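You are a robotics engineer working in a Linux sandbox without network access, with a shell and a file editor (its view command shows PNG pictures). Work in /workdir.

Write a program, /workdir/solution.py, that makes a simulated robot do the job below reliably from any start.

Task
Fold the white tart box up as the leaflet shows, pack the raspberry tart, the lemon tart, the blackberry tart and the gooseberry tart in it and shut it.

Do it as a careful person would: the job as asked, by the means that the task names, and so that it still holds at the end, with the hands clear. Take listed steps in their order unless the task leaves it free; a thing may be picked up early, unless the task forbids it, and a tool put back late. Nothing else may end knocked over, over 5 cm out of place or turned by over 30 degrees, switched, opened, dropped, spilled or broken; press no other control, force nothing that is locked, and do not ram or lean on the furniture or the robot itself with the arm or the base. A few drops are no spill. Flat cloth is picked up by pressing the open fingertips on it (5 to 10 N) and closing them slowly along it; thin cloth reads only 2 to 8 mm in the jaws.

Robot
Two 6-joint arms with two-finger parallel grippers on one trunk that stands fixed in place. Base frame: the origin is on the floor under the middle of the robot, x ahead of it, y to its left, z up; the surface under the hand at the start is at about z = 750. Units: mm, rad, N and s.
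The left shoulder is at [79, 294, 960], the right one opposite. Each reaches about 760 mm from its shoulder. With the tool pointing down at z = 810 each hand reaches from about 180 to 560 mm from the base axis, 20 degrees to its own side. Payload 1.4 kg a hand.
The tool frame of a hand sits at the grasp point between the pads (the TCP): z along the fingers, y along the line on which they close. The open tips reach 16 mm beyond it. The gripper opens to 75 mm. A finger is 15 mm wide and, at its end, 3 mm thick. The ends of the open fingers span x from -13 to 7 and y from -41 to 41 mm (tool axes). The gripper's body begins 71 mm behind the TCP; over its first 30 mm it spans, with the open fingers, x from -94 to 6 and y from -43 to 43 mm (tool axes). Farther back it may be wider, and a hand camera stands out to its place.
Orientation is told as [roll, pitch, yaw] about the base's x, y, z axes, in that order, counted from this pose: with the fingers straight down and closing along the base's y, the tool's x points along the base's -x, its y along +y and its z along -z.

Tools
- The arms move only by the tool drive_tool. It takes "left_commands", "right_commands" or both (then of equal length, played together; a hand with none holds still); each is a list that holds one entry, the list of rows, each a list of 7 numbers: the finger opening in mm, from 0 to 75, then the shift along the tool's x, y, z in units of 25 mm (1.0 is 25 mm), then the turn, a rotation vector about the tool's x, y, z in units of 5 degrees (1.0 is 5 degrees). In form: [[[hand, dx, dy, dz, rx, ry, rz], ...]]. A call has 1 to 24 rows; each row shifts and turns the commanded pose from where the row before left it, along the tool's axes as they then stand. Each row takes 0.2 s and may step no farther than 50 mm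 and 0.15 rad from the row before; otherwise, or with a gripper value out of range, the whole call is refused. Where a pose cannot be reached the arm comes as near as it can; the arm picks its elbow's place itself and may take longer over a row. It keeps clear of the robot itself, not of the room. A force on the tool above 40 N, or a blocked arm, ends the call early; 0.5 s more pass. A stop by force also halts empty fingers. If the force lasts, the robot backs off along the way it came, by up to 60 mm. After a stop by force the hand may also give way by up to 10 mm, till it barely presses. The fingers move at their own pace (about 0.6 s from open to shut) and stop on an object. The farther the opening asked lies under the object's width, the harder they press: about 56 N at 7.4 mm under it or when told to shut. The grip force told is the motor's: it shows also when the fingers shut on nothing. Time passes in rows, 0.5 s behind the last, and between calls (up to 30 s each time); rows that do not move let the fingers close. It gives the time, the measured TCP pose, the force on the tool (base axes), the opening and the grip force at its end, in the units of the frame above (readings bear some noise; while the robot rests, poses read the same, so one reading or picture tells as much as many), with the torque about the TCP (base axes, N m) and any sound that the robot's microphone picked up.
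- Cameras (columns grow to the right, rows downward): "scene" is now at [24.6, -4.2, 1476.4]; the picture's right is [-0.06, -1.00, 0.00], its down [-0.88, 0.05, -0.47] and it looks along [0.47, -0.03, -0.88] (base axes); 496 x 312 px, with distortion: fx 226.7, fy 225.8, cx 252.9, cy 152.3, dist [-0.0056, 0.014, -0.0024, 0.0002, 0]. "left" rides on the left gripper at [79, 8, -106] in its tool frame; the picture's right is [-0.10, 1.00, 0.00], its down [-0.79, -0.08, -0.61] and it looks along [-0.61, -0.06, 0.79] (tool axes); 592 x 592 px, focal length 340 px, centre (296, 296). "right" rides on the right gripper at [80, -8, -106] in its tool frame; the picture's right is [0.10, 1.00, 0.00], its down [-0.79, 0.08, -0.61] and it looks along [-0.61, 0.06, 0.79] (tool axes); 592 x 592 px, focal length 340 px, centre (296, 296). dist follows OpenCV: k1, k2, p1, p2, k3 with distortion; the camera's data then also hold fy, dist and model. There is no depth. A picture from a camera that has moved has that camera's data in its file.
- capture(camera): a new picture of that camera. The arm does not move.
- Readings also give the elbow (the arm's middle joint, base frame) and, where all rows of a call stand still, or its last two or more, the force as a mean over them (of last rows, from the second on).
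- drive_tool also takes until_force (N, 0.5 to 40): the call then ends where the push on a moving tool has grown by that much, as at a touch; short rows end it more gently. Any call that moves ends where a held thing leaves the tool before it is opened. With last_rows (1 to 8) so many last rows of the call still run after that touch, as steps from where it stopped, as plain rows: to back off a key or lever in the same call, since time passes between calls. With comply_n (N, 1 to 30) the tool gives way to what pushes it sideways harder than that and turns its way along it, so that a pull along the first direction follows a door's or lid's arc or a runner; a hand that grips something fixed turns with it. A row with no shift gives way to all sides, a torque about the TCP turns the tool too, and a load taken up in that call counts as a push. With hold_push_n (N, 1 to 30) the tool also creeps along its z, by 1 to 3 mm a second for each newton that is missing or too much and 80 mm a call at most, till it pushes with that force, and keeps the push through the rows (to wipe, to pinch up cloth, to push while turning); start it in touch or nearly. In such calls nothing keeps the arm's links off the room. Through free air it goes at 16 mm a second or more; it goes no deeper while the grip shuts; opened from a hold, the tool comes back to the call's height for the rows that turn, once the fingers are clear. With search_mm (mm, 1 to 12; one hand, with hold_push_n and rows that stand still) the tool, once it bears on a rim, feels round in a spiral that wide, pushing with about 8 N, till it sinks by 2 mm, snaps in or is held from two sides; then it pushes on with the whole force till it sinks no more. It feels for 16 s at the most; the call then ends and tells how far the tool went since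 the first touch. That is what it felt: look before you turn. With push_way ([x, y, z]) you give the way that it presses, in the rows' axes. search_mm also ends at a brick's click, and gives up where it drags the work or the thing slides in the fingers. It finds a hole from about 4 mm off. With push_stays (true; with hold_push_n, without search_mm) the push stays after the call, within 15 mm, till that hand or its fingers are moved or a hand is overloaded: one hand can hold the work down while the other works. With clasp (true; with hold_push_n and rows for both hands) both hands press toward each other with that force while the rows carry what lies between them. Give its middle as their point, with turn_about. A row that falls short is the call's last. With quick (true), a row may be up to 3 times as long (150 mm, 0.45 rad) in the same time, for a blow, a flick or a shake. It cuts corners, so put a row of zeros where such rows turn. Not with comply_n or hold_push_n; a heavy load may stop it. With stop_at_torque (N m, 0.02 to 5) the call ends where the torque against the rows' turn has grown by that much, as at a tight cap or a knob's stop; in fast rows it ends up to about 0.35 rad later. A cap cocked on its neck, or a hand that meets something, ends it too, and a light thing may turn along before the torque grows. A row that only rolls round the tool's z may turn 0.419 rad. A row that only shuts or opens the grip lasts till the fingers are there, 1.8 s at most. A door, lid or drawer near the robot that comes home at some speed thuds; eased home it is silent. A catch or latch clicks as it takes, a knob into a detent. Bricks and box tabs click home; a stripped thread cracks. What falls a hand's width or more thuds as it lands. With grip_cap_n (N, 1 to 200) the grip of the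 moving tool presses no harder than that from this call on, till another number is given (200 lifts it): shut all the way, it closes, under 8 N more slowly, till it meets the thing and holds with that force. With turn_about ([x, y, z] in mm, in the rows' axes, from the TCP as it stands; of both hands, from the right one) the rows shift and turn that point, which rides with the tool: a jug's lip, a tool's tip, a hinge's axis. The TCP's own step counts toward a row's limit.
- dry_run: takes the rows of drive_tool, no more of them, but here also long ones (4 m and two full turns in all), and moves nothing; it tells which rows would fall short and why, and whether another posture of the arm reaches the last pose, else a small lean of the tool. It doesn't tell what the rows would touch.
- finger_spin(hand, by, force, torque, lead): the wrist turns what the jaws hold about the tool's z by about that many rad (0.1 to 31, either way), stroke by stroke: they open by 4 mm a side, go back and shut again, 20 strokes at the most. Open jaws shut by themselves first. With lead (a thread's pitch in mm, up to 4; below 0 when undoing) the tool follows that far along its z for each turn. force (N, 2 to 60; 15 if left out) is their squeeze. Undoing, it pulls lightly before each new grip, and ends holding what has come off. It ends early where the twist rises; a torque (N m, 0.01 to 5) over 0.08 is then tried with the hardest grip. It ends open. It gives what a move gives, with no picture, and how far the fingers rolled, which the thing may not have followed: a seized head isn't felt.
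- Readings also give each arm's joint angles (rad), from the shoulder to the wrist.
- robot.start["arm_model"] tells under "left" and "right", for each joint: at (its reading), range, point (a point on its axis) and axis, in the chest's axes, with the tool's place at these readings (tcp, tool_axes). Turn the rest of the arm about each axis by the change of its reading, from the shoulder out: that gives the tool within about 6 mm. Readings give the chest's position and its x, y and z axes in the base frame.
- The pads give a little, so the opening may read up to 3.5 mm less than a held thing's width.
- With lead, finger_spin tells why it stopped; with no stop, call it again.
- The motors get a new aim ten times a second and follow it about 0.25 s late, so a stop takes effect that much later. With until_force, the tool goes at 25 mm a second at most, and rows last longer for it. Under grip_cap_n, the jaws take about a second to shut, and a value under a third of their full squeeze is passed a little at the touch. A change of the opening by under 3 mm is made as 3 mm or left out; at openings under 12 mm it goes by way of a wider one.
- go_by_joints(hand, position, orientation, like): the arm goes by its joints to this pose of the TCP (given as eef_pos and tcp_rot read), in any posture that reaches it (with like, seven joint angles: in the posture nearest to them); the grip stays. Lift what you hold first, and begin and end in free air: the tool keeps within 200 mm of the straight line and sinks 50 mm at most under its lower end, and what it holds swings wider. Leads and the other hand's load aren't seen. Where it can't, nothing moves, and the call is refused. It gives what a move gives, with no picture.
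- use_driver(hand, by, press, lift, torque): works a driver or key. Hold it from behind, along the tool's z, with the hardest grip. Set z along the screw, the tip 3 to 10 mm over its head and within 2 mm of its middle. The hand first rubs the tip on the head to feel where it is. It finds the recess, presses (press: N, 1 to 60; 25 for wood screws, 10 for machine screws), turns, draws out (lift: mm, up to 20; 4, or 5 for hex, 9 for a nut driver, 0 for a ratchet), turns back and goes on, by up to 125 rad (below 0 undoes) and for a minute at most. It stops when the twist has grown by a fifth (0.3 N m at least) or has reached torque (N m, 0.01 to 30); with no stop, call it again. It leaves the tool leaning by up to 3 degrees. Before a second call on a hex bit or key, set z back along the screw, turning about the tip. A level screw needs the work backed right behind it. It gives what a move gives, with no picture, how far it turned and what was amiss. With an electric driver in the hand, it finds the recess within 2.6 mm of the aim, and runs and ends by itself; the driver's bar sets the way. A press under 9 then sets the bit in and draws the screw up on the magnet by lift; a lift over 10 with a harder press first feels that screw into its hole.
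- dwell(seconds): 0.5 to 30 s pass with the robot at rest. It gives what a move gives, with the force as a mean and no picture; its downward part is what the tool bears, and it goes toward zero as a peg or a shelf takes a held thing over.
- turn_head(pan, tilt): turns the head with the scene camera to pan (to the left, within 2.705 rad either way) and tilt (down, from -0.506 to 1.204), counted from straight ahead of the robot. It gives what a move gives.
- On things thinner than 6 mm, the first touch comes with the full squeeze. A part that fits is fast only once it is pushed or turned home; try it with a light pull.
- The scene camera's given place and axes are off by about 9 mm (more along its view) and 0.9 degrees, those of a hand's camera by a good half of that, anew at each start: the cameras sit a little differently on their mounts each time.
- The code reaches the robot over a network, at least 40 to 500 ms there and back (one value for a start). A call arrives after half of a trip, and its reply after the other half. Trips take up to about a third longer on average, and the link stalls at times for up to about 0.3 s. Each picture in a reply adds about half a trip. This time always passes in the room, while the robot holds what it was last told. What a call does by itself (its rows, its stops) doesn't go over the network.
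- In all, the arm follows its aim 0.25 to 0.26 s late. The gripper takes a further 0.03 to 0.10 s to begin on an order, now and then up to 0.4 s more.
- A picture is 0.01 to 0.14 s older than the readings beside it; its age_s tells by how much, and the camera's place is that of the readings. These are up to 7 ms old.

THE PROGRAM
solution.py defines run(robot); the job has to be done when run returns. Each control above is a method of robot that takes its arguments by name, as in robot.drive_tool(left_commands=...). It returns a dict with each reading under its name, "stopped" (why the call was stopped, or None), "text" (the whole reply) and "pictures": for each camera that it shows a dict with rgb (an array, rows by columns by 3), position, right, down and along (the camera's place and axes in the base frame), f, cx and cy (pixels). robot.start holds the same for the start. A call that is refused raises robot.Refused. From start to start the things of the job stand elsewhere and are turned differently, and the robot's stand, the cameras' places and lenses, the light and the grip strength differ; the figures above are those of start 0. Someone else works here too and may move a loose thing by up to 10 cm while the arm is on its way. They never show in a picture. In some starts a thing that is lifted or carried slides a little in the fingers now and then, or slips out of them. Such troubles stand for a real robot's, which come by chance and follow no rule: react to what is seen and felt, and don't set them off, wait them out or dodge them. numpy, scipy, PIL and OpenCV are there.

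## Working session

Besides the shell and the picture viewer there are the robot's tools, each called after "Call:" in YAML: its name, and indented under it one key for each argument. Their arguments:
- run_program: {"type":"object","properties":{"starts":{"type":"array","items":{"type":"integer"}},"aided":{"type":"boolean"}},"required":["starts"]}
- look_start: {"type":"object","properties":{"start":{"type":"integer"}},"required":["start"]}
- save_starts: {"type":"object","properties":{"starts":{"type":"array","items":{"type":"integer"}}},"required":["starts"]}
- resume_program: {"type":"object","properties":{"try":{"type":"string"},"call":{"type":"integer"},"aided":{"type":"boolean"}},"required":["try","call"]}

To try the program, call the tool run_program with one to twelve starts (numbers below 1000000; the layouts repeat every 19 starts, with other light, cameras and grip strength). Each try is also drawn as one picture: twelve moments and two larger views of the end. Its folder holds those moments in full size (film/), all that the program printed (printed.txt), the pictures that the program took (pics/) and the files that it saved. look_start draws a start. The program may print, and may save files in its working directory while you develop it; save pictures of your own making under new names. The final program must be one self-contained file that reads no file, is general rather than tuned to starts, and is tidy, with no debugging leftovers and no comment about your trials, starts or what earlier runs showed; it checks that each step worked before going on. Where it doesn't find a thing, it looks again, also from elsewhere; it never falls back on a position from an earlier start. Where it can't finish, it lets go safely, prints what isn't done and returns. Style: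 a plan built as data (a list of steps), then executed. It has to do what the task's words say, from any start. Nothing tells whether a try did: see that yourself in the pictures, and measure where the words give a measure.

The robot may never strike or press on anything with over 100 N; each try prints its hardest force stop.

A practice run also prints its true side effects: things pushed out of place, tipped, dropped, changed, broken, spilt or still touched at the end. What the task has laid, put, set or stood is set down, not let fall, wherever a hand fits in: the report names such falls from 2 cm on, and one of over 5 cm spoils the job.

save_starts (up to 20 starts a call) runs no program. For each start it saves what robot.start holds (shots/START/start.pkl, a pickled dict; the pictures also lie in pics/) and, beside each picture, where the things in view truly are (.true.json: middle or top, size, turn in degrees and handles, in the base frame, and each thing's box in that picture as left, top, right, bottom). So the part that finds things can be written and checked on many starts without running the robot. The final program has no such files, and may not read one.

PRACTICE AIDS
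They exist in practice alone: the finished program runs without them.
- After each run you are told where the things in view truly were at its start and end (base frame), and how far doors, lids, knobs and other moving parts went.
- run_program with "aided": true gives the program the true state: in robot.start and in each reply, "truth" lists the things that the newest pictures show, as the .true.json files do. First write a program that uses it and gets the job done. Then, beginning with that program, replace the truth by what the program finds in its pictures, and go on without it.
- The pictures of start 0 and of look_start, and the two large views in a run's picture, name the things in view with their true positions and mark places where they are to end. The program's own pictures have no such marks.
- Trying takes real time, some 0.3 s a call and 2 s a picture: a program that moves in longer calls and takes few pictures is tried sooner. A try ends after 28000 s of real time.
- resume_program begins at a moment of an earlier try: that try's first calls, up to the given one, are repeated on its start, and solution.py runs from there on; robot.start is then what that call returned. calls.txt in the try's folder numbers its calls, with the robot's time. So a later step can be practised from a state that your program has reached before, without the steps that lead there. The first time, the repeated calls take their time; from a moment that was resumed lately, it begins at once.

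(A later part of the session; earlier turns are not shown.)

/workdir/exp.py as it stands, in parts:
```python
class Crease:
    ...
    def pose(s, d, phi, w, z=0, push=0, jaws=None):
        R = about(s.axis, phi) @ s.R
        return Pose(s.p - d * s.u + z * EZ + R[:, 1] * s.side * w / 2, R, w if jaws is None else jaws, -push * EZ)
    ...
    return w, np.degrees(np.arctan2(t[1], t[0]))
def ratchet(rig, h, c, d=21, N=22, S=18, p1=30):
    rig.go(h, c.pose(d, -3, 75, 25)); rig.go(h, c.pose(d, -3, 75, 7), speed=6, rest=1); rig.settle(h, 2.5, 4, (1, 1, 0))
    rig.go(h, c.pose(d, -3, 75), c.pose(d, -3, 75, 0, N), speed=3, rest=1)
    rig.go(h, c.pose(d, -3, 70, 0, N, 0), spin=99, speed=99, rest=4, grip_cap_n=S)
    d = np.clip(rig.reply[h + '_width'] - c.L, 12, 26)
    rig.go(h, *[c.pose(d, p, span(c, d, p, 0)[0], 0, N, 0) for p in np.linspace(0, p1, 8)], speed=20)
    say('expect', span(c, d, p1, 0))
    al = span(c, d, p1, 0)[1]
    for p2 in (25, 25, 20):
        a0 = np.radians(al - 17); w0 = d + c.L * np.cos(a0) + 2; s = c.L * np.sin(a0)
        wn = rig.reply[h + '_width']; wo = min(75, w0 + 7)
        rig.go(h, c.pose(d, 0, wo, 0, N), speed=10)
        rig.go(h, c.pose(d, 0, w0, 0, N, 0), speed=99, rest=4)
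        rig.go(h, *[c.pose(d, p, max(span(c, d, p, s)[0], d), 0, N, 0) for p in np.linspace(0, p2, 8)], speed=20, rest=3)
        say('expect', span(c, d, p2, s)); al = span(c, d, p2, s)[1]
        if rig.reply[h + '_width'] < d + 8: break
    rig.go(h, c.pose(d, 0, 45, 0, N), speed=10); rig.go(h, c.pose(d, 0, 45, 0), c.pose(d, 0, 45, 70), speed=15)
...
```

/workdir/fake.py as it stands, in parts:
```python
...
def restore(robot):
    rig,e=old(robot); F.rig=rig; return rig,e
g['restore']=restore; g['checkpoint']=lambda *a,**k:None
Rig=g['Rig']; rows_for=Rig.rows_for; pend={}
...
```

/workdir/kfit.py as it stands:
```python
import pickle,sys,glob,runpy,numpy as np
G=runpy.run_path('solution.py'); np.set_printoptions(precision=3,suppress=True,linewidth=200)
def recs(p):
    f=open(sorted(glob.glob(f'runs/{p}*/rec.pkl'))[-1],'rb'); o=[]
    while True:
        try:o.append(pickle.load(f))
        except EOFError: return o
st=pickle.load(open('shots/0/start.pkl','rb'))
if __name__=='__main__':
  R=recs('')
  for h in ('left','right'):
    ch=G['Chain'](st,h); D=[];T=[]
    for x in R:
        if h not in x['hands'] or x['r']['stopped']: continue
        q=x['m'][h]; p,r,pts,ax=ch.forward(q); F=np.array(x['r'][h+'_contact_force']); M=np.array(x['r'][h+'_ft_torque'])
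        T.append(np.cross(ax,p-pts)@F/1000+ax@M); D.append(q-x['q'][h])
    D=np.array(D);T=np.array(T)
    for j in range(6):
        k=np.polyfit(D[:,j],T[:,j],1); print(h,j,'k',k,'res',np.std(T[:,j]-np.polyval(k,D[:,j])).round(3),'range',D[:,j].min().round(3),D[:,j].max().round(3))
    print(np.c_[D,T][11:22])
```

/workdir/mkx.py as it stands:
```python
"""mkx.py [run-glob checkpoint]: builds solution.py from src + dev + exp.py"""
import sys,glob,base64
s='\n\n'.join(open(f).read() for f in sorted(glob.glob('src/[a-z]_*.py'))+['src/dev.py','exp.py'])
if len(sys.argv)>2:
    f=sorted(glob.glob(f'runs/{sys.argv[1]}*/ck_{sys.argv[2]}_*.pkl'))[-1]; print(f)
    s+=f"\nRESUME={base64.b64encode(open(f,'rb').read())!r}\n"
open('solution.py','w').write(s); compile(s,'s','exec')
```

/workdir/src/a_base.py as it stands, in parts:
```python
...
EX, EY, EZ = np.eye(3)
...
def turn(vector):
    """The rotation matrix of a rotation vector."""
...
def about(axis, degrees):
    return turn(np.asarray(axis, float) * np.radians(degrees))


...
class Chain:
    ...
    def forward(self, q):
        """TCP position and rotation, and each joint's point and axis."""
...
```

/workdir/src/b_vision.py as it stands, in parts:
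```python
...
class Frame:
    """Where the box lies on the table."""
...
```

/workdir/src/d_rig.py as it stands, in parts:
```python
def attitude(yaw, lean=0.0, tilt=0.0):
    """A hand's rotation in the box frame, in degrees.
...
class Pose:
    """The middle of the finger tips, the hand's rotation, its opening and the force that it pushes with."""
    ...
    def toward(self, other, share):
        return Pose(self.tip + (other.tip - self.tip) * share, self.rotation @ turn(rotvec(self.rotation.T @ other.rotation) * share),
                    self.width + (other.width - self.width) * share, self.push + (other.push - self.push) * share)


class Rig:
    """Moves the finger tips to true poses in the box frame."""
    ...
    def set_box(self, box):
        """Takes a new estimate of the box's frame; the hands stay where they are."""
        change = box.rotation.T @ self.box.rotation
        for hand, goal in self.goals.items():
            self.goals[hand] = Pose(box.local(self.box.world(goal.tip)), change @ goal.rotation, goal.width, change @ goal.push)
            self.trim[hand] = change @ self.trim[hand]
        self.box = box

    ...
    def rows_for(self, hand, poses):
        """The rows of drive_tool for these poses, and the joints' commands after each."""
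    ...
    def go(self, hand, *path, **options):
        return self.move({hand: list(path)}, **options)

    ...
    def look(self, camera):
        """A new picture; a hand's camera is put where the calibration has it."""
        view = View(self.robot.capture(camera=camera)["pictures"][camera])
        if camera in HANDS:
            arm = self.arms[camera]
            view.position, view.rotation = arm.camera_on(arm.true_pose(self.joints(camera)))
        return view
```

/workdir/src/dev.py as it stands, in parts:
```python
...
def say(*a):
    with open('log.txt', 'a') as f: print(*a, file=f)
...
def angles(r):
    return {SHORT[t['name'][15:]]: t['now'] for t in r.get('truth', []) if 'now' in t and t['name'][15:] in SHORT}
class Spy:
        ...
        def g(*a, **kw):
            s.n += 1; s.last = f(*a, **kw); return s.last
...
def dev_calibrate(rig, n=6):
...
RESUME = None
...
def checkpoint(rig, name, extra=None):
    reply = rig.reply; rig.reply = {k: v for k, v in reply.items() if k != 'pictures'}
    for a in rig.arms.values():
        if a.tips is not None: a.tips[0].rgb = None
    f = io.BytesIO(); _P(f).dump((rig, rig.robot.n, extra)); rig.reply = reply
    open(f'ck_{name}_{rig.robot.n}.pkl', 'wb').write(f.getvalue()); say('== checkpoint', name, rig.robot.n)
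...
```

```bash
cd /workdir && python3 - <<'E'
s=open('exp.py').read()
i=s.index('def ratchet')
s=s[:i]+'''
def geom(c, d, al, s):
    a = np.radians(al); x, z = d + c.L * np.cos(a), c.L * np.sin(a); w = np.sqrt(x * x + z * z - s * s)
    return np.degrees(np.arctan2(z, x) - np.arctan2(s, w)), w
def run(robot):
    rig, _ = restore(robot)
    h='right'; c=Crease([86.5, 0], [1, 0], 49, True); d=21; N=22; S=18
    rig.go(h, c.pose(d, -3, 75, 25)); rig.go(h, c.pose(d, -3, 75, 7), speed=6, rest=1)
    rig.go(h, c.pose(d, -3, 75), c.pose(d, -3, 75, 0, N), speed=3, rest=1)
    al=0
    for top,hold in ((45,0),(45,15),(70,0),(70,15),(95,0),(95,15),(115,0),(115,15)):
        s=c.L*np.sin(np.radians(al))*0.9
        p,w=geom(c,d,al,s)
        if al>0: rig.go(h, c.pose(d,p,min(75,w+8),0,N),speed=10)
        else: p=-3
        rig.go(h, c.pose(d, p, w, 0, N, 0), spin=99, speed=99, rest=4, grip_cap_n=S)
        path=[c.pose(d, *geom(c,d,a,s), 0, N, 0) for a in np.linspace(al, top, 8)]
        rig.go(h,*path,speed=20)
        if hold: rig.robot.dwell(seconds=hold); rig.go(h,path[-1])
        p,w=geom(c,d,top,s)
        rig.go(h,c.pose(d,p,75,0,N),speed=99,rest=3)
        al=angles(rig.reply)['FS']; say('top',top,'hold',hold,'->',al)
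    rig.robot.dwell(seconds=30); rig.go(h,rig.goals[h])
    rig.go(h, c.pose(d, 0, 75, 0, N), speed=10); rig.go(h, c.pose(d, 0, 75, 0), c.pose(d, 0, 75, 70), speed=15)
'''
open('exp.py','w').write(s)
s=open('fake.py').read()
s=s.replace("g['restore']=restore;","import collections; g['angles']=lambda r:collections.defaultdict(lambda:30.); g['restore']=restore;")
open('fake.py','w').write(s)
E
python3 mkx.py 007 cal && python3 fake.py
```

```text
runs/007_start0/ck_cal_28.pkl
fake ok
```

Call:
resume_program:
  try: "007_start0"
  call: 28
  aided: true

```text
start 0: the program ran to its end; ended at 208 s after 46 calls; force stops 7, the hardest at 41 N; side effects: none; picture: runs/020_start0/film.png
truly, at the start (base frame, mm): white tart box middle [444.0, -156.0, 751.0], turned 166.0 degrees; raspberry tart middle [341.0, 183.0, 763.0], turned -32.0 degrees; white tart box inside top [444.0, -158.0, 753.0], turned 166.0 degrees; lemon tart middle [415.0, 138.0, 763.0], turned -32.0 degrees; blackberry tart middle [386.0, 256.0, 763.0], turned -32.0 degrees; gooseberry tart middle [460.0, 211.0, 763.0], turned -32.0 degrees; white tart box right side middle [336.0, -129.0, 751.0], turned to 0.0 degrees (shut 90.0, open 0.0); small baking sheet middle [401.0, 197.0, 755.0], turned -32.0 degrees; white tart box right front ear middle [365.0, -16.0, 751.0], turned to -0.0 degrees (shut 90.0, open 0.0); white tart box right back ear middle [309.0, -242.0, 751.0], turned to 0.0 degrees (shut 90.0, open 0.0); white tart box front wall middle [472.0, -44.0, 751.0], turned to -0.0 degrees (shut 90.0, open 0.0); white tart box wall top middle [479.0, -17.0, 751.0], turned to -0.0 degrees (shut 90.0, open 0.0); white tart box inner wall middle [486.0, 10.0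, 751.0], turned to 0.0 degrees (shut 90.0, open 0.0); white tart box back wall middle [416.0, -269.0, 751.0], turned to -0.0 degrees (shut 90.0, open 0.0); white tart box left side middle [552.0, -183.0, 751.0], turned to 0.0 degrees (shut 90.0, open 0.0); white tart box left front ear middle [580.0, -69.0, 751.0], turned to -0.0 degrees (shut 90.0, open 0.0)
truly, at the end (base frame, mm): white tart box middle [430.0, -155.0, 752.0], turned 168.0 degrees; raspberry tart middle [341.0, 183.0, 763.0], turned -32.0 degrees; white tart box inside top [429.0, -157.0, 753.0], turned 168.0 degrees; lemon tart middle [415.0, 138.0, 763.0], turned -32.0 degrees; blackberry tart middle [386.0, 256.0, 763.0], turned -32.0 degrees; gooseberry tart middle [460.0, 211.0, 763.0], turned -32.0 degrees; white tart box left side middle [523.0, -175.0, 775.0], turned to 68.8 degrees (shut 90.0, open 0.0); white tart box left back ear middle [499.0, -288.0, 774.0], turned to 0.0 degrees (shut 90.0, open 0.0); white tart box left front ear middle [547.0, -60.0, 774.0], turned to -0.0 degrees (shut 90.0, open 0.0); white tart box back wall middle [406.0, -269.0, 752.0], turned to 0.0 degrees (shut 90.0, open 0.0); white tart box front wall middle [454.0, -42.0, 752.0], turned to 0.0 degrees (shut 90.0, open 0.0); white tart box wall top middle [459.0, -14.0, 752.0], turned to -0.0 degrees (shut 90.0, open 0.0); white tart box inner wall middle [465.0, 13.0, 752.0], turned to -0.0 degrees (shut 90.0, open 0.0); tart box leaflet middle [747.0, -53.0, 883.0], turned -106.0 degrees; white tart box right side middle [321.0, -132.0, 752.0], turned to 0.0 degrees (shut 90.0, open 0.0); white tart box left lid wing middle [481.0, -402.0, 752.0], turned to 0.0 degrees (shut 90.0, open 0.0)
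truly, parts that move: white tart box right side turns from 90 (shut) to 0 (open) degrees: 0 at the start, 0 to 0 on the way, 0 at the end; white tart box right front ear turns from 90 (shut) to 0 (open) degrees: -0 at the start, -0 to -0 on the way, 0 at the end; white tart box right back ear turns from 90 (shut) to 0 (open) degrees: 0 at the start, 0 to 0.1 on the way, 0.1 at the end; white tart box front wall turns from 90 (shut) to 0 (open) degrees: -0 at the start, -0 to 0.1 on the way, 0 at the end; white tart box wall top turns from 90 (shut) to 0 (open) degrees: -0 at the start, -0 to -0 on the way, -0 at the end; white tart box inner wall turns from 90 (shut) to 0 (open) degrees: 0 at the start, 0 to 0 on the way, -0 at the end; white tart box back wall turns from 90 (shut) to 0 (open) degrees: -0 at the start, -0 to 0.1 on the way, 0 at the end; white tart box left side turns from 90 (shut) to 0 (open) degrees: 0 at the start, 0 to 119.5 on the way, 68.8 at the end
```

```bash
cd /workdir && ./lg 60 | sed 's/ r\[.*G/ G/'
```

```text
/workdir/runs/020_start0
#29 r g[103,0,26] e[8.4,5.9,4.3] w75 F[-7,-5,1] G0 B444,-156,751,-14  
#30 r g[103,0,8] e[-2.6,-0.5,-2.3] w75 F[10,7,-2] G0 B444,-156,752,-14  
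#31 r g[103,0,1] e[0.4,0.2,-0.2] w75 F[-4,-2,28] G0 B444,-156,752,-14  
#32 r g[100,0,1] e[2.6,1.9,-0.2] w69 F[4,2,30] G16 B446,-157,751,-14  
#33 r g[93,0,20] e[-2.5,2.4,-4.3] w62 F[6,1,28] G11 B445,-157,751,-14 FS47 
#34 r g[97,0,23] e[-0.3,1.6,-3.0] w74 F[1,1,25] G0 B445,-157,751,-14 FS18 
top 45 hold 0 -> 18.2
#35 r g[103,0,4] e[2.7,1.5,-0.7] w75 F[4,1,28] G0 B445,-157,751,-14 FS18 
#36 r g[99,0,4] e[1.0,2.1,-0.8] w65 F[3,1,28] G16 B445,-157,751,-14 FS18 
#37 r g[96,0,14] e[-0.8,2.2,-2.7] w61 F[7,1,26] G13 B445,-157,751,-14 FS43 
#39 r g[96,0,14] e[9.5,3.4,-0.6] w45 F[6,0,22] G14 B443,-156,751,-14 FS38 
#40 r g[101,0,16] e[13.8,4.6,3.0] w74 F[5,0,24] G0 B440,-156,751,-13 FS19 
top 45 hold 15 -> 19.4
#41 r g[103,0,4] e[14.8,3.2,-0.2] w74 F[4,1,27] G0 B440,-155,751,-13 FS19 
#42 r g[99,0,4] e[5.2,3.3,-0.4] w46 F[6,1,28] G0 B439,-155,751,-13 FS20 
#43 r g[89,0,20] e[-6.1,3.0,-6.8] w44 F[5,1,27] G16 B424,-155,751,-12 FS51 
#44 r g[96,0,25] e[-1.3,2.7,-3.1] w73 F[5,3,26] G0 B424,-155,751,-12 FS21 
top 70 hold 0 -> 21.0
#45 r g[103,0,4] e[2.0,1.6,-0.6] w75 F[3,1,29] G0 B424,-155,752,-12 FS18 
#46 r g[99,0,4] e[-9.3,1.7,-1.9] w45 F[1,-1,28] G17 B424,-155,752,-12 FS18 
#47 r g[89,0,20] e[-6.6,1.9,-7.3] w44 F[3,-1,28] G16 B424,-155,751,-12 FS52 
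#49 r g[89,0,20] e[-6.7,1.7,-7.1] w44 F[2,0,28] G16 B424,-155,751,-12 FS52 
#50 r g[96,0,25] e[-1.6,1.0,-3.2] w73 F[1,0,27] G0 B424,-155,751,-12 FS28 
top 70 hold 15 -> 27.9
#51 r g[102,0,4] e[2.1,1.4,-0.2] w75 F[4,2,28] G0 B424,-155,752,-12 FS25 
#52 r g[98,0,4] e[-7.6,1.4,-1.8] w49 F[3,2,28] G0 B424,-155,751,-12 FS25 
#53 r g[81,0,20] e[-4.2,-0.6,-5.3] w41 F[-3,-2,34] G16 B423,-154,751,-12 FS73 
#54 r g[91,0,31] e[-2.1,-1.4,-2.4] w73 F[2,1,25] G0 B423,-155,751,-12 FS34 
top 95 hold 0 -> 34.5
#55 r g[99,-2,4] e[0.0,0.0,0.0] w71 F[5,3,8] G0 B423,-154,751,-12 FS32 stopped in row 7 (right hand): the force on the tool passed its limit at 40 N (the readings are from after th
#56 r g[97,0,4] e[-10.9,-3.9,-6.3] w42 F[0,0,31] G16 B424,-154,752,-12 FS32 
#57 r g[82,0,18] e[-5.1,-1.8,-5.5] w39 F[0,0,34] G14 B424,-154,751,-12 FS75 
#59 r g[82,0,18] e[-4.6,-2.0,-5.0] w38 F[0,1,33] G16 B424,-154,751,-12 FS76 
#60 r g[93,0,28] e[-2.4,-2.8,-2.8] w72 F[0,0,29] G0 B424,-154,751,-12 FS43 
top 95 hold 15 -> 43.2
#61 r g[97,-4,5] e[0.0,0.0,0.0] w66 F[2,4,14] G0 B424,-154,751,-12 FS42 stopped in row 6 (right hand): the force on the tool passed its limit at 40 N (the readings are from after 
#62 r g[93,-4,5] e[0.0,0.0,0.0] w54 F[6,5,6] G0 B425,-154,751,-12 FS42 stopped in row 4 (right hand): the force on the tool passed its limit at 40 N (the readings are from after th
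#63 r g[72,-2,9] e[0.0,0.0,0.0] w21 F[-5,-6,16] G22 B427,-154,751,-12 FS106 stopped in row 14 (right hand): the force on the tool passed its limit at 41 N (the readings are from a
#64 r g[91,0,30] e[-0.3,-0.5,-4.0] w72 F[6,4,30] G0 B429,-156,751,-12 FS54 
top 115 hold 0 -> 54.2
#65 r g[97,-3,4] e[0.0,0.0,0.0] w60 F[2,3,16] G0 B429,-155,751,-12 FS54 stopped in row 7 (right hand): the force on the tool passed its limit at 40 N (the readings are from after t
#66 r g[92,0,5] e[-20.5,-4.9,-8.0] w2 F[-1,0,35] G56 B430,-155,751,-12 FS90 
#67 r g[71,-2,3] e[0.0,0.0,0.0] w7 F[-6,-7,18] G16 B430,-155,751,-12 FS110 stopped in row 8 (right hand): the force on the tool passed its limit at 41 N (the readings are from af
#69 r g[76,0,11] e[-8.5,-1.1,-10.6] w3 F[5,6,34] G16 B430,-155,751,-12 FS120 
#70 r g[96,0,25] e[0.1,-0.5,-3.7] w73 F[2,0,32] G0 B430,-155,751,-12 FS69 
top 115 hold 15 -> 68.8
#72 r g[96,0,25] e[-0.6,-0.3,-4.0] w73 F[3,1,32] G0 B430,-155,751,-12 FS69 
#73 r g[105,-2,1] e[0.0,0.0,0.0] w75 F[5,4,15] G0 B430,-155,751,-12 FS69 stopped in row 6 (right hand): the force on the tool passed its limit at 40 N (the readings are from afte
#74 r g[103,0,73] e[0.1,-1.4,-11.6] w75 F[-2,-1,-1] G0 B430,-155,752,-12 FS69 
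```

```bash
cd /workdir
python3 - <<'E'
s=open('exp.py').read()
i=s.index('def run')
s=s[:i]+'''
def run(robot):
    rig, _ = restore(robot)
    h='right'; c=Crease([86.5, 0], [1, 0], 49, True); d=21; N=16; S=10
    rig.go(h, c.pose(d, -3, 75, 25)); rig.go(h, c.pose(d, -3, 75, 7), speed=6, rest=1)
    rig.go(h, c.pose(d, -3, 75), c.pose(d, -3, 75, 0, N), speed=3, rest=1)
    rig.go(h, c.pose(d, -3, 70, 0, N, 0), spin=99, speed=99, rest=4, grip_cap_n=S)
    rig.go(h,*[c.pose(d, *geom(c,d,a,0), 0, N, 0) for a in np.linspace(0, 78, 12)],speed=20)
    rig.go(h,c.pose(d,56,75,0,N),speed=99,rest=3); rig.go(h,c.pose(d,56,75,0,0),c.pose(d,20,75,20,0))
    checkpoint(rig,'first')
    al=angles(rig.reply)['FS']
    # face grip
    def F(a,w,r=14): 
        R=about(c.axis,a-90)@c.R
        return Pose(c.p-1.5*EZ+about(c.axis,a)@c.u*r,R,w)
    d=8
    p,w=geom(c,d,al,c.L*np.sin(np.radians(al)))
    rig.go(h, c.pose(d,0,70,15), c.pose(d,0,70,0,0), c.pose(d,0,70,0,N),speed=6)
    rig.go(h, c.pose(d, 0, w, 0, N, 0), spin=99, speed=99, rest=4, grip_cap_n=S)
    rig.go(h,*[c.pose(d, p, ww, 0, N, 0) for p,ww in ((15,35),(30,20),(45,8),(55,6))],speed=6,rest=3,grip_cap_n=25)
    for hold in (0,0,0,15,30,60,120):
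        for k in range(int(np.ceil(hold/30))): rig.robot.dwell(seconds=min(hold,30))
        if hold: rig.go(h,rig.goals[h])
        rig.go(h,c.pose(d,55,75,0,N),speed=20,rest=3); say('hold',hold,'->',angles(rig.reply)['FS'])
        rig.go(h,c.pose(d,30,60,0,N),c.pose(d,30,30,0,N),c.pose(d,55,6,0,N,0),speed=10,rest=3)
    rig.look('scene')
    rig.go(h,c.pose(d,55,75,0,N),speed=20,rest=3)
    rig.go(h, c.pose(d, 0, 75, 0, 0), c.pose(d, 0, 75, 70), speed=15)
    for k in range(4): rig.robot.dwell(seconds=30); rig.go(h,rig.goals[h])
'''
open('exp.py','w').write(s)
E
python3 mkx.py 007 cal && python3 fake.py
```

```text
runs/007_start0/ck_cal_28.pkl
call 35 ['right'] gap 404 low -21
FAKE FAIL Trouble('the right hand cannot reach [116.   0.  59.] of the box') ['run:rig.go(h, c.pose(d, 0, 75, 0, 0), c.pose(d, 0, 75, 70), speed=15)', 'go:return self.move({hand: list(path)}, **options)', 'move:planned = {hand: self.rows_for(hand, path) for hand, path in poses.items()}']
```

Call:
resume_program:
  try: "007_start0"
  call: 28
  aided: true

```text
start 0: the program crashed; ended at 328 s after 38 calls; force stops 1, the hardest at 40 N; side effects: tart box is still touched; picture: runs/021_start0/film.png
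truly, at the start (base frame, mm): white tart box middle [444.0, -156.0, 751.0], turned 166.0 degrees; raspberry tart middle [341.0, 183.0, 763.0], turned -32.0 degrees; white tart box inside top [444.0, -158.0, 753.0], turned 166.0 degrees; lemon tart middle [415.0, 138.0, 763.0], turned -32.0 degrees; blackberry tart middle [386.0, 256.0, 763.0], turned -32.0 degrees; gooseberry tart middle [460.0, 211.0, 763.0], turned -32.0 degrees; white tart box right side middle [336.0, -129.0, 751.0], turned to 0.0 degrees (shut 90.0, open 0.0); small baking sheet middle [401.0, 197.0, 755.0], turned -32.0 degrees; white tart box right front ear middle [365.0, -16.0, 751.0], turned to -0.0 degrees (shut 90.0, open 0.0); white tart box right back ear middle [309.0, -242.0, 751.0], turned to 0.0 degrees (shut 90.0, open 0.0); white tart box front wall middle [472.0, -44.0, 751.0], turned to -0.0 degrees (shut 90.0, open 0.0); white tart box wall top middle [479.0, -17.0, 751.0], turned to -0.0 degrees (shut 90.0, open 0.0); white tart box inner wall middle [486.0, 10.0, 751.0], turned to 0.0 degrees (shut 90.0, open 0.0); white tart box back wall middle [416.0, -269.0, 751.0], turned to -0.0 degrees (shut 90.0, open 0.0); white tart box left side middle [552.0, -183.0, 751.0], turned to 0.0 degrees (shut 90.0, open 0.0); white tart box left front ear middle [580.0, -69.0, 751.0], turned to -0.0 degrees (shut 90.0, open 0.0)
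truly, at the end (base frame, mm): white tart box middle [448.0, -155.0, 751.0], turned 167.0 degrees; raspberry tart middle [341.0, 183.0, 763.0], turned -32.0 degrees; white tart box inside top [448.0, -157.0, 753.0], turned 167.0 degrees; lemon tart middle [415.0, 138.0, 763.0], turned -32.0 degrees; blackberry tart middle [386.0, 256.0, 763.0], turned -32.0 degrees; gooseberry tart middle [460.0, 211.0, 763.0], turned -32.0 degrees; white tart box left side middle [556.0, -180.0, 752.0], turned to 0.3 degrees (shut 90.0, open 0.0); white tart box left back ear middle [530.0, -293.0, 752.0], turned to 0.0 degrees (shut 90.0, open 0.0); white tart box left front ear middle [582.0, -66.0, 752.0], turned to 0.0 degrees (shut 90.0, open 0.0); white tart box back wall middle [422.0, -269.0, 752.0], turned to 0.0 degrees (shut 90.0, open 0.0); white tart box front wall middle [474.0, -42.0, 752.0], turned to 0.0 degrees (shut 90.0, open 0.0); white tart box wall top middle [480.0, -15.0, 752.0], turned to -0.0 degrees (shut 90.0, open 0.0); white tart box inner wall middle [486.0, 12.0, 752.0], turned to -0.0 degrees (shut 90.0, open 0.0); white tart box right side middle [340.0, -130.0, 752.0], turned to 0.1 degrees (shut 90.0, open 0.0); white tart box right back ear middle [314.0, -243.0, 752.0], turned to 0.1 degrees (shut 90.0, open 0.0); white tart box right front ear middle [366.0, -16.0, 752.0], turned to 0.0 degrees (shut 90.0, open 0.0)
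truly, parts that move: white tart box right side turns from 90 (shut) to 0 (open) degrees: 0 at the start, 0 to 0.1 on the way, 0.1 at the end; white tart box right front ear turns from 90 (shut) to 0 (open) degrees: -0 at the start, -0 to 0.1 on the way, 0 at the end; white tart box right back ear turns from 90 (shut) to 0 (open) degrees: 0 at the start, 0 to 0.1 on the way, 0.1 at the end; white tart box front wall turns from 90 (shut) to 0 (open) degrees: -0 at the start, -0 to -0 on the way, 0 at the end; white tart box wall top turns from 90 (shut) to 0 (open) degrees: -0 at the start, -0 to -0 on the way, -0 at the end; white tart box inner wall turns from 90 (shut) to 0 (open) degrees: 0 at the start, 0 to 0 on the way, -0 at the end; white tart box back wall turns from 90 (shut) to 0 (open) degrees: -0 at the start, -0 to -0 on the way, 0 at the end; white tart box left side turns from 90 (shut) to 0 (open) degrees: 0 at the start, 0 to 0.6 on the way, 0.3 at the end
Traceback (most recent call last):
  File "solution.py", line 656, in run
    rig.go(h, c.pose(d, 0, 75, 0, 0), c.pose(d, 0, 75, 70), speed=15)
    ~~~~~~^^^^^^^^^^^^^^^^^^^^^^^^^^^^^^^^^^^^^^^^^^^^^^^^^^^^^^^^^^^
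  File "solution.py", line 509, in go
    return self.move({hand: list(path)}, **options)
           ~~~~~~~~~^^^^^^^^^^^^^^^^^^^^^^^^^^^^^^^
  File "solution.py", line 479, in move
    planned = {hand: self.rows_for(hand, path) for hand, path in poses.items()}
                     ~~~~~~~~~~~~~^^^^^^^^^^^^
  File "solution.py", line 466, in rows_for
    raise Trouble(f"the {hand} hand cannot reach {np.round(pose.tip)} of the box")
<run_path>.Trouble: the right hand cannot reach [116.   0.  59.] of the box
```

```bash
cd /workdir && ./lg 60 | sed 's/ r\[.*G/ G/'
```

```text
/workdir/runs/021_start0
#29 r g[103,0,26] e[12.3,8.5,4.1] w75 F[-3,-2,1] G0 B444,-156,751,-14  
#30 r g[103,0,8] e[-2.3,-0.3,-1.5] w75 F[-2,-1,-1] G0 B444,-156,752,-14  
#31 r g[103,0,1] e[1.2,0.8,1.2] w75 F[-5,-3,20] G0 B444,-156,752,-14  
#32 r g[100,0,1] e[3.7,1.8,0.7] w68 F[-1,-1,23] G11 B445,-157,751,-14  
#33 r g[81,0,27] e[-9.1,1.9,-12.1] w19 F[-5,3,20] G0 B440,-156,751,-13  
#34 r g[86,0,34] e[-1.4,1.0,1.3] w73 F[-7,2,24] G0 B440,-157,751,-13  
#35 r g[101,0,36] e[9.0,3.6,5.2] w75 F[-4,-4,2] G0 B444,-157,752,-13  
== checkpoint first 35
#36 r g[114,0,3] e[-1.3,1.3,0.3] w69 F[-1,-2,21] G0 B444,-157,751,-13  
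#37 r g[107,0,3] e[-1.7,2.9,-0.7] w59 F[3,2,23] G12 B444,-157,751,-13  
#38 r g[106,2,1] e[0.0,0.0,0.0] w62 F[-5,-4,6] G0 B441,-157,751,-13  stopped in row 2 (right hand): the force on the tool passed its limit at 40 N (the readings are from after the
#39 r g[100,0,34] e[-8.2,-1.0,-4.7] w73 F[-6,-1,30] G0 B439,-157,751,-13  
hold 0 -> 0.4
#40 r g[80,0,5] e[-6.0,0.6,-2.7] w0 F[-4,1,25] G0 B442,-157,751,-13  
#41 r g[100,0,34] e[-3.9,1.3,0.4] w73 F[-4,1,24] G0 B442,-157,751,-13  
hold 0 -> 0.4
#42 r g[80,0,5] e[-4.3,3.1,-1.4] w0 F[0,0,23] G0 B445,-157,751,-13  
#43 r g[100,0,34] e[-3.6,3.4,1.3] w73 F[3,2,19] G0 B445,-157,751,-13  
hold 0 -> 0.4
#44 r g[80,0,5] e[-3.7,3.8,-1.5] w0 F[4,3,19] G0 B446,-157,751,-13  
#46 r g[80,0,5] e[-3.9,3.8,-1.5] w0 F[2,2,20] G0 B446,-157,751,-13  
#47 r g[100,0,34] e[-1.5,2.7,0.6] w73 F[-1,1,22] G0 B446,-157,751,-13  
hold 15 -> 0.4
#48 r g[80,0,5] e[-3.0,4.8,-1.7] w0 F[3,0,22] G17 B447,-156,751,-13  
#50 r g[80,0,5] e[-3.0,4.4,-1.3] w0 F[3,2,19] G16 B447,-156,751,-13  
#51 r g[100,0,34] e[-0.9,3.6,0.8] w73 F[0,2,22] G0 B447,-156,751,-13  
hold 30 -> 0.4
#52 r g[80,0,5] e[-2.8,6.5,-1.4] w0 F[2,0,19] G14 B448,-156,751,-13  
#55 r g[80,0,5] e[-2.9,5.8,-1.5] w0 F[1,0,20] G14 B447,-156,751,-13  
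#56 r g[100,0,34] e[-0.7,4.2,1.3] w73 F[2,1,20] G0 B447,-156,751,-13  
hold 60 -> 0.4
#57 r g[80,0,5] e[-2.6,6.6,-1.6] w0 F[1,2,19] G20 B448,-155,751,-13  
#62 r g[80,0,5] e[-3.0,5.2,-1.4] w0 F[2,0,20] G20 B447,-156,751,-13  
#63 r g[100,0,34] e[-1.0,4.6,1.3] w73 F[3,1,18] G0 B447,-156,751,-13  
hold 120 -> 0.3
#64 r g[80,0,5] e[-2.4,4.7,-1.6] w0 F[-1,0,22] G0 B448,-155,751,-13  
#66 r g[100,0,34] e[-0.7,4.9,1.5] w73 F[3,1,19] G0 B448,-155,751,-13  
    planned = {hand: self.rows_for(hand, path) for hand, path in poses.items()}
                     ~~~~~~~~~~~~~^^^^^^^^^^^^
  File "solution.py", line 466, in rows_for
    raise Trouble(f"the {hand} hand cannot reach {np.round(pose.tip)} of the box")
<run_path>.Trouble: the right hand cannot reach [116.   0.  59.] of the box
```

```bash
cd /workdir && sed -n 3,4p runs/021_start0/log.txt; sed -n 3,4p runs/020_start0/log.txt; sed -i 's/N=16; S=10/N=19; S=14/; s/d, -3, /d, -4.5, /g; s/c.pose(d, 0, 75, 0, 0), c.pose(d, 0, 75, 70)/c.pose(d, 15, 75, 0, 0), c.pose(d, 15, 75, 70)/' exp.py && sed -i 's/    checkpoint(rig,.first.)/    if angles(rig.reply)["FS"]<15: return\n&/' exp.py && python3 mkx.py 007 cal && python3 fake.py
```

```text
#31 r g[103,0,1] e[1.2,0.8,1.2] w75 F[-5,-3,20] r[0,0,-1] M[17,-66,-2] G0 B444,-156,752,-14  
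#32 r g[100,0,1] e[3.7,1.8,0.7] w68 F[-1,-1,23] r[0,-1,0] M[-18,73,-18] G11 B445,-157,751,-14  
#31 r g[103,0,1] e[0.4,0.2,-0.2] w75 F[-4,-2,28] r[0,0,0] M[22,-93,2] G0 B444,-156,752,-14  
#32 r g[100,0,1] e[2.6,1.9,-0.2] w69 F[4,2,30] r[1,-1,0] M[-28,106,-17] G16 B446,-157,751,-14  
runs/007_start0/ck_cal_28.pkl
FAKE FAIL Trouble('the right hand cannot reach [103.   0.  25.] of the box') ['run:rig.go(h, c.pose(d, -4.5, 75, 25)); rig.go(h, c.pose(d, -4.5, 75, 7), speed=6, r', 'go:return self.move({hand: list(path)}, **options)', 'move:planned = {hand: self.rows_for(hand, path) for hand, path in poses.items()}']
```

Call:
resume_program:
  try: "007_start0"
  call: 28
  aided: true

```text
start 0: the program crashed; ended at 38 s after 0 calls; force stops 0; side effects: none; picture: runs/022_start0/film.png
truly, at the start (base frame, mm): white tart box middle [444.0, -156.0, 751.0], turned 166.0 degrees; raspberry tart middle [341.0, 183.0, 763.0], turned -32.0 degrees; white tart box inside top [444.0, -158.0, 753.0], turned 166.0 degrees; lemon tart middle [415.0, 138.0, 763.0], turned -32.0 degrees; blackberry tart middle [386.0, 256.0, 763.0], turned -32.0 degrees; gooseberry tart middle [460.0, 211.0, 763.0], turned -32.0 degrees; white tart box right side middle [336.0, -129.0, 751.0], turned to 0.0 degrees (shut 90.0, open 0.0); small baking sheet middle [401.0, 197.0, 755.0], turned -32.0 degrees; white tart box right front ear middle [365.0, -16.0, 751.0], turned to -0.0 degrees (shut 90.0, open 0.0); white tart box right back ear middle [309.0, -242.0, 751.0], turned to 0.0 degrees (shut 90.0, open 0.0); white tart box front wall middle [472.0, -44.0, 751.0], turned to -0.0 degrees (shut 90.0, open 0.0); white tart box wall top middle [479.0, -17.0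, 751.0], turned to -0.0 degrees (shut 90.0, open 0.0); white tart box inner wall middle [486.0, 10.0, 751.0], turned to 0.0 degrees (shut 90.0, open 0.0); white tart box back wall middle [416.0, -269.0, 751.0], turned to -0.0 degrees (shut 90.0, open 0.0); white tart box left side middle [552.0, -183.0, 751.0], turned to 0.0 degrees (shut 90.0, open 0.0); white tart box left front ear middle [580.0, -69.0, 751.0], turned to -0.0 degrees (shut 90.0, open 0.0)
truly, at the end (base frame, mm): white tart box middle [444.0, -156.0, 751.0], turned 166.0 degrees; raspberry tart middle [341.0, 183.0, 763.0], turned -32.0 degrees; white tart box inside top [444.0, -158.0, 753.0], turned 166.0 degrees; lemon tart middle [415.0, 138.0, 763.0], turned -32.0 degrees; blackberry tart middle [386.0, 256.0, 763.0], turned -32.0 degrees; gooseberry tart middle [460.0, 211.0, 763.0], turned -32.0 degrees; white tart box right lid wing middle [290.0, -356.0, 751.0], turned to 0.0 degrees (shut 90.0, open 0.0); white tart box lid middle [389.0, -377.0, 751.0], turned to 0.0 degrees (shut 90.0, open 0.0); white tart box lid flap middle [363.0, -480.0, 751.0], turned to 0.0 degrees (shut 90.0, open 0.0); white tart box right back ear middle [309.0, -242.0, 751.0], turned to 0.0 degrees (shut 90.0, open 0.0); white tart box back wall middle [416.0, -269.0, 751.0], turned to -0.0 degrees (shut 90.0, open 0.0); white tart box left lid wing middle [487.0, -405.0, 751.0], turned to 0.0 degrees (shut 90.0, open 0.0); small baking sheet middle [401.0, 197.0, 755.0], turned -32.0 degrees; white tart box right side middle [336.0, -129.0, 751.0], turned to 0.0 degrees (shut 90.0, open 0.0); white tart box left back ear middle [524.0, -296.0, 751.0], turned to 0.0 degrees (shut 90.0, open 0.0); white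 tart box left side middle [552.0, -183.0, 751.0], turned to 0.0 degrees (shut 90.0, open 0.0)
truly, parts that move: white tart box right side turns from 90 (shut) to 0 (open) degrees: 0 at the start, 0 to 0 on the way, 0 at the end; white tart box right front ear turns from 90 (shut) to 0 (open) degrees: -0 at the start, -0 to -0 on the way, -0 at the end; white tart box right back ear turns from 90 (shut) to 0 (open) degrees: 0 at the start, 0 to 0 on the way, 0 at the end; white tart box front wall turns from 90 (shut) to 0 (open) degrees: -0 at the start, -0 to -0 on the way, -0 at the end; white tart box wall top turns from 90 (shut) to 0 (open) degrees: -0 at the start, -0 to -0 on the way, -0 at the end; white tart box inner wall turns from 90 (shut) to 0 (open) degrees: 0 at the start, 0 to 0 on the way, 0 at the end; white tart box back wall turns from 90 (shut) to 0 (open) degrees: -0 at the start, -0 to -0 on the way, -0 at the end; white tart box left side turns from 90 (shut) to 0 (open) degrees: 0 at the start, 0 to 0 on the way, 0 at the end
Traceback (most recent call last):
  File "solution.py", line 633, in run
    rig.go(h, c.pose(d, -4.5, 75, 25)); rig.go(h, c.pose(d, -4.5, 75, 7), speed=6, rest=1)
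    ~~~~~~^^^^^^^^^^^^^^^^^^^^^^^^^^^^
  File "solution.py", line 509, in go
    return self.move({hand: list(path)}, **options)
           ~~~~~~~~~^^^^^^^^^^^^^^^^^^^^^^^^^^^^^^^
  File "solution.py", line 479, in move
    planned = {hand: self.rows_for(hand, path) for hand, path in poses.items()}
                     ~~~~~~~~~~~~~^^^^^^^^^^^^
  File "solution.py", line 466, in rows_for
    raise Trouble(f"the {hand} hand cannot reach {np.round(pose.tip)} of the box")
<run_path>.Trouble: the right hand cannot reach [103.   0.  25.] of the box
```

```bash
cd /workdir && ./lg 60 | sed 's/ r\[.*G/ G/' | cut -c1-110
```

```text
/workdir/runs/022_start0
    planned = {hand: self.rows_for(hand, path) for hand, path in poses.items()}
                     ~~~~~~~~~~~~~^^^^^^^^^^^^
  File "solution.py", line 466, in rows_for
    raise Trouble(f"the {hand} hand cannot reach {np.round(pose.tip)} of the box")
<run_path>.Trouble: the right hand cannot reach [103.   0.  25.] of the boxtail: cannot open '/workdir/runs/022_start0/log.txt' for reading: No such file or directory
```

```bash
cd /workdir && python3 - <<'E'
s=open('exp.py').read()
s=s.replace("    rig, _ = restore(robot)\n","    if RESUME: rig, _ = restore(robot)\n    else: rig = Rig(Spy(robot)); dev_calibrate(rig)\n")
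open('exp.py','w').write(s)
E
python3 mkx.py
```

```text
(no output)
```

Call:
run_program:
  starts: [14]
  aided: true

```text
start 14: the program crashed; ended at 11 s after 9 calls; force stops 0; side effects: none; picture: runs/023_start14/film.png
truly, at the start (base frame, mm): white tart box middle [350.0, -206.0, 751.0], turned 161.0 degrees; raspberry tart middle [378.0, 179.0, 763.0], turned -114.0 degrees; white tart box inside top [349.0, -208.0, 753.0], turned 161.0 degrees; lemon tart middle [343.0, 100.0, 763.0], turned -114.0 degrees; blackberry tart middle [456.0, 145.0, 763.0], turned -114.0 degrees; gooseberry tart middle [422.0, 66.0, 763.0], turned -114.0 degrees; small baking sheet middle [400.0, 123.0, 755.0], turned -114.0 degrees; white tart box right front ear middle [284.0, -59.0, 751.0], turned to -0.0 degrees (shut 90.0, open 0.0); white tart box right side middle [245.0, -170.0, 751.0], turned to 0.0 degrees (shut 90.0, open 0.0); white tart box front wall middle [388.0, -96.0, 751.0], turned to -0.0 degrees (shut 90.0, open 0.0); white tart box wall top middle [397.0, -70.0, 751.0], turned to -0.0 degrees (shut 90.0, open 0.0); white tart box inner wall middle [406.0, -44.0, 751.0], turned to 0.0 degrees (shut 90.0, open 0.0); white tart box right back ear middle [207.0, -279.0, 751.0], turned to 0.0 degrees (shut 90.0, open 0.0); white tart box left front ear middle [493.0, -131.0, 751.0], turned to -0.0 degrees (shut 90.0, open 0.0); white tart box left side middle [455.0, -242.0, 751.0], turned to 0.0 degrees (shut 90.0, open 0.0); white tart box back wall middle [312.0, -316.0, 751.0], turned to -0.0 degrees (shut 90.0, open 0.0)
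truly, at the end (base frame, mm): white tart box middle [350.0, -206.0, 751.0], turned 161.0 degrees; raspberry tart middle [378.0, 179.0, 763.0], turned -114.0 degrees; white tart box inside top [349.0, -208.0, 753.0], turned 161.0 degrees; lemon tart middle [343.0, 100.0, 763.0], turned -114.0 degrees; blackberry tart middle [456.0, 145.0, 763.0], turned -114.0 degrees; gooseberry tart middle [422.0, 66.0, 763.0], turned -114.0 degrees; white tart box right back ear middle [207.0, -279.0, 751.0], turned to 0.0 degrees (shut 90.0, open 0.0); white tart box back wall middle [312.0, -316.0, 751.0], turned to -0.0 degrees (shut 90.0, open 0.0); white tart box right side middle [245.0, -170.0, 751.0], turned to 0.0 degrees (shut 90.0, open 0.0); white tart box right lid wing middle [179.0, -391.0, 751.0], turned to 0.0 degrees (shut 90.0, open 0.0); white tart box lid middle [276.0, -421.0, 751.0], turned to -0.0 degrees (shut 90.0, open 0.0); white tart box left back ear middle [417.0, -352.0, 751.0], turned to 0.0 degrees (shut 90.0, open 0.0); white tart box left lid wing middle [370.0, -457.0, 751.0], turned to 0.0 degrees (shut 90.0, open 0.0); white tart box left side middle [455.0, -242.0, 751.0], turned to 0.0 degrees (shut 90.0, open 0.0); white tart box right front ear middle [284.0, -59.0, 751.0], turned to -0.0 degrees (shut 90.0, open 0.0); white tart box front wall middle [388.0, -96.0, 751.0], turned to -0.0 degrees (shut 90.0, open 0.0)
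truly, parts that move: white tart box right front ear turns from 90 (shut) to 0 (open) degrees: -0 at the start, -0 to -0 on the way, -0 at the end; white tart box right side turns from 90 (shut) to 0 (open) degrees: 0 at the start, 0 to 0 on the way, 0 at the end; white tart box front wall turns from 90 (shut) to 0 (open) degrees: -0 at the start, -0 to -0 on the way, -0 at the end; white tart box wall top turns from 90 (shut) to 0 (open) degrees: -0 at the start, -0 to -0 on the way, -0 at the end; white tart box inner wall turns from 90 (shut) to 0 (open) degrees: 0 at the start, 0 to 0 on the way, 0 at the end; white tart box right back ear turns from 90 (shut) to 0 (open) degrees: 0 at the start, 0 to 0 on the way, 0 at the end; white tart box left front ear turns from 90 (shut) to 0 (open) degrees: -0 at the start, -0 to -0 on the way, -0 at the end; white tart box left side turns from 90 (shut) to 0 (open) degrees: 0 at the start, 0 to 0 on the way, 0 at the end
Traceback (most recent call last):
  File "solution.py", line 632, in run
    else: rig = Rig(Spy(robot)); dev_calibrate(rig)
                                 ~~~~~~~~~~~~~^^^^^
  File "solution.py", line 577, in dev_calibrate
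    rig.go(h, Pose(tip, R, 75)); v = rig.look(h); pics.append(v.rgb)
    ~~~~~~^^^^^^^^^^^^^^^^^^^^^
  File "solution.py", line 509, in go
    return self.move({hand: list(path)}, **options)
           ~~~~~~~~~^^^^^^^^^^^^^^^^^^^^^^^^^^^^^^^
  File "solution.py", line 493, in move
    raise Trouble(f"the {short[0]} arm is in the robot's own way")
<run_path>.Trouble: the right arm is in the robot's own way
```

```bash
cd /workdir && ./lg 42 | sed 's/ r\[[-0-9,]*\]//' | cut -c1-130
```

```text
/workdir/runs/023_start14
#1 l g[-311,534,180] e[-3.7,-1.2,0.3] w75 F[0,-1,0] M[-2,5,2] G0 r g[-50,-222,180] e[-2.2,2.1,1.6] w75 F[1,0,1] r[0,0,-2] M[-2,2,-
#3 r g[-8,66,101] e[-0.0,4.2,1.4] w75 F[-2,-2,0] M[7,4,2] G0 B350,-206,751,-19  
#5 r g[27,-102,108] e[1.8,-3.2,-1.2] w75 F[-5,0,0] M[-3,-5,-7] G0 B350,-206,751,-19  
#7 r g[-35,33,98] e[-0.2,6.9,0.4] w75 F[-2,-4,0] M[4,4,6] G0 B350,-206,751,-19  
#9 r g[-81,-108,151] e[0.0,0.0,0.0] w75 F[1,2,2] M[0,-9,-7] G0 B350,-206,751,-19   right hand out of reach, approached as far as t
    return self.move({hand: list(path)}, **options)
           ~~~~~~~~~^^^^^^^^^^^^^^^^^^^^^^^^^^^^^^^
  File "solution.py", line 493, in move
    raise Trouble(f"the {short[0]} arm is in the robot's own way")
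<run_path>.Trouble: the right arm is in the robot's own way
```

```bash
cd /workdir && tail -1 runs/023_start14/log.txt | cut -c120-; cat > k4.py <<'E'
from kfit import *
R=recs('023'); x=R[-1]; ch=G['Chain'](pickle.load(open('shots/14/start.pkl','rb')),'right')
print(x['r']['text']); p,r,pts,ax=ch.forward(x['m']['right']); print(pts.round(),p,r,ch.limits)
E
python3 k4.py
```

```text
proached as far as the arm can: row 5 (row 5: the arm would meet the robot's body; short by 6.0 mm and 0.017 rad)
t: 11.4
left_eef_pos: [230.5, 401.3, 949.0]
left_tcp_rot: [0.009, -0.009, 0.005]
left_contact_force: [-0.4, -0.8, -1.0]
left_ft_torque: [-0.03, 0.04, 0.03]
left_width: 74.9
left_gripper_force: 0.2
left_joint angles: [-0.44, -0.134, 0.0, 2.073, 1.192, 1.576, -0.433]
left_elbow: [45.8, 293.1, 1222.0]
right_eef_pos: [238.6, -280.8, 919.8]
right_tcp_rot: [-0.115, -0.288, 0.319]
right_contact_force: [1.1, 1.6, 1.5]
right_ft_torque: [-0.03, -0.09, -0.07]
right_width: 74.9
right_gripper_force: 0.0
right_joint angles: [0.211, -0.471, 0.0, 2.416, 0.897, 1.656, -0.103]
right_elbow: [-38.0, -320.8, 1195.0]
right hand out of reach, approached as far as the arm can: row 5 (row 5: the arm would meet the robot's body; short by 6.0 mm and 0.017 rad)
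right joints allow a turn about the tool's z of: [0.0, -1.92]
chest position: [0.0, -0.0, 960.1]
chest axes: [[1.0, 0.0, 0.0], [0.0, 1.0, 0.0], [0.0, 0.0, 1.0]]
head pan, tilt: [0.007, 1.121]
[[  60. -300.  919.]
 [  79. -296.  960.]
 [ -38. -321. 1195.]
 [ 207. -269. 1161.]
 [ 265. -256. 1102.]
 [ 239. -265. 1057.]] [ 238.6 -280.8  919.8] [[-0.91  -0.281  0.304]
 [-0.301  0.953 -0.02 ]
 [-0.284 -0.11  -0.952]] [[-2.583  3.019]
 [-1.536  2.059]
 [ 0.035  3.054]
 [-1.536  1.536]
 [ 0.035  3.107]
 [-2.059  2.059]]
```

View /workdir/runs/023_start14/film.png

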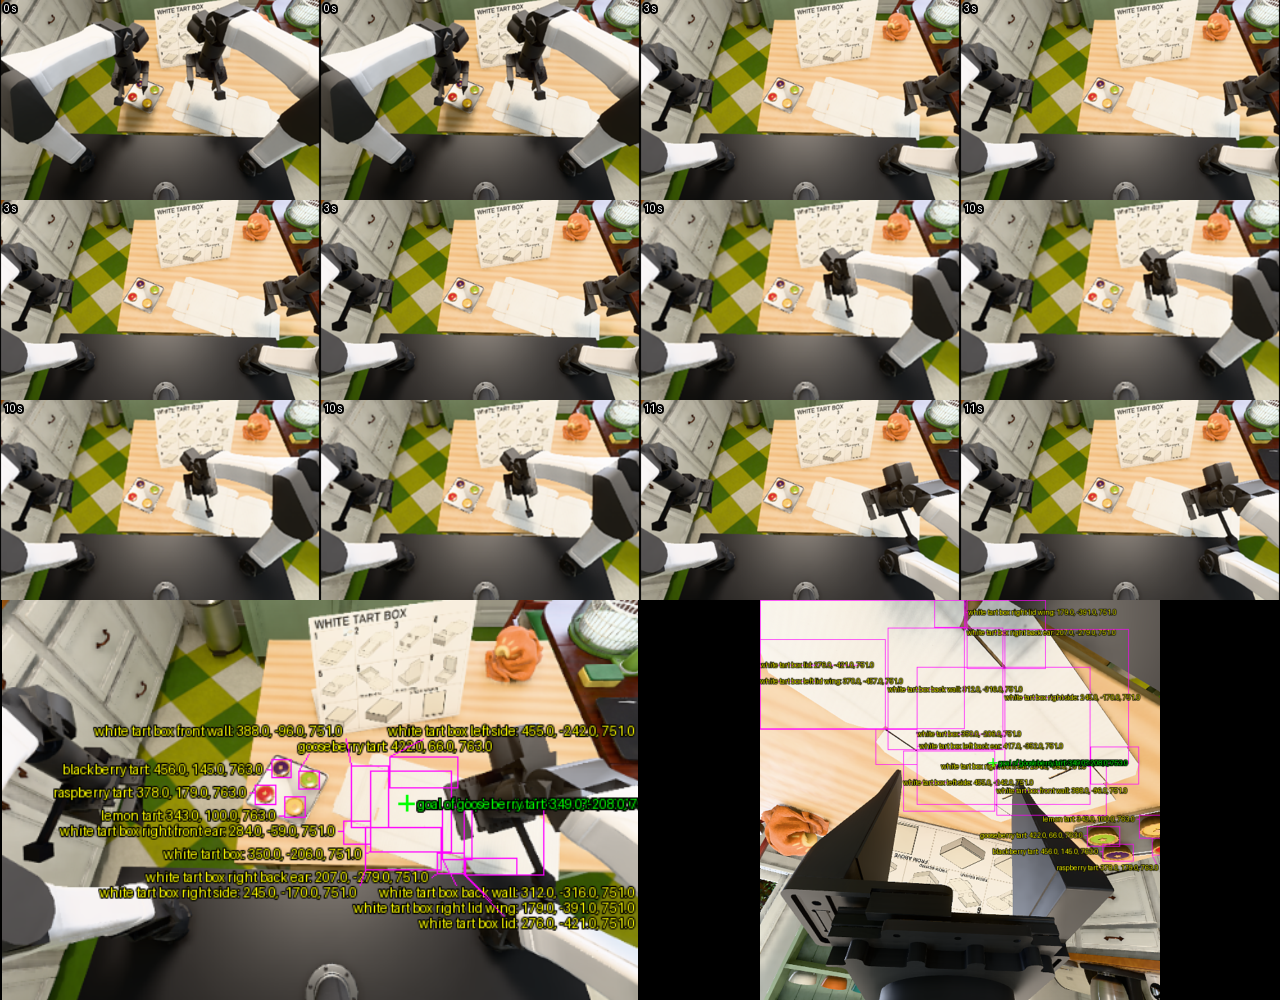

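```bash
cd /workdir && cp exp.py exp_law.py && cat > exp.py <<'E'
def run(robot):
    rig, _ = restore(robot)
    rng=np.random.default_rng(0); D=[]
    h='right'; arm=rig.arms[h]
    rig.set_box(Frame(0,0,0))
    rig.go(h,Pose([330,-300,130],attitude(0,10),75))
    while len(D)<260:
        a=np.radians(rng.uniform(-75,75)); r=rng.uniform(60,260)
        P=Pose([60+r*np.cos(a),-300+r*np.sin(a),rng.uniform(10,200)],attitude(np.degrees(a),rng.uniform(-15,55),rng.uniform(-50,50))@turn([0,0,rng.uniform(-1.9,1.9)]),75)
        poses=[rig.goals[h].toward(P,(i+1)/24) for i in range(24)]
        rows=None
        for n in (24,20,16,12):
            try: rows,qs=rig.rows_for(h,poses[:n]); break
            except Trouble: pass
        if rows is None: continue
        D.append((qs,robot.dry_run(right_commands=[rows])['text']))
    pickle.dump(D,open('D.pkl','wb'))
E
python3 mkx.py 007 cal
```

```text
runs/007_start0/ck_cal_28.pkl
```

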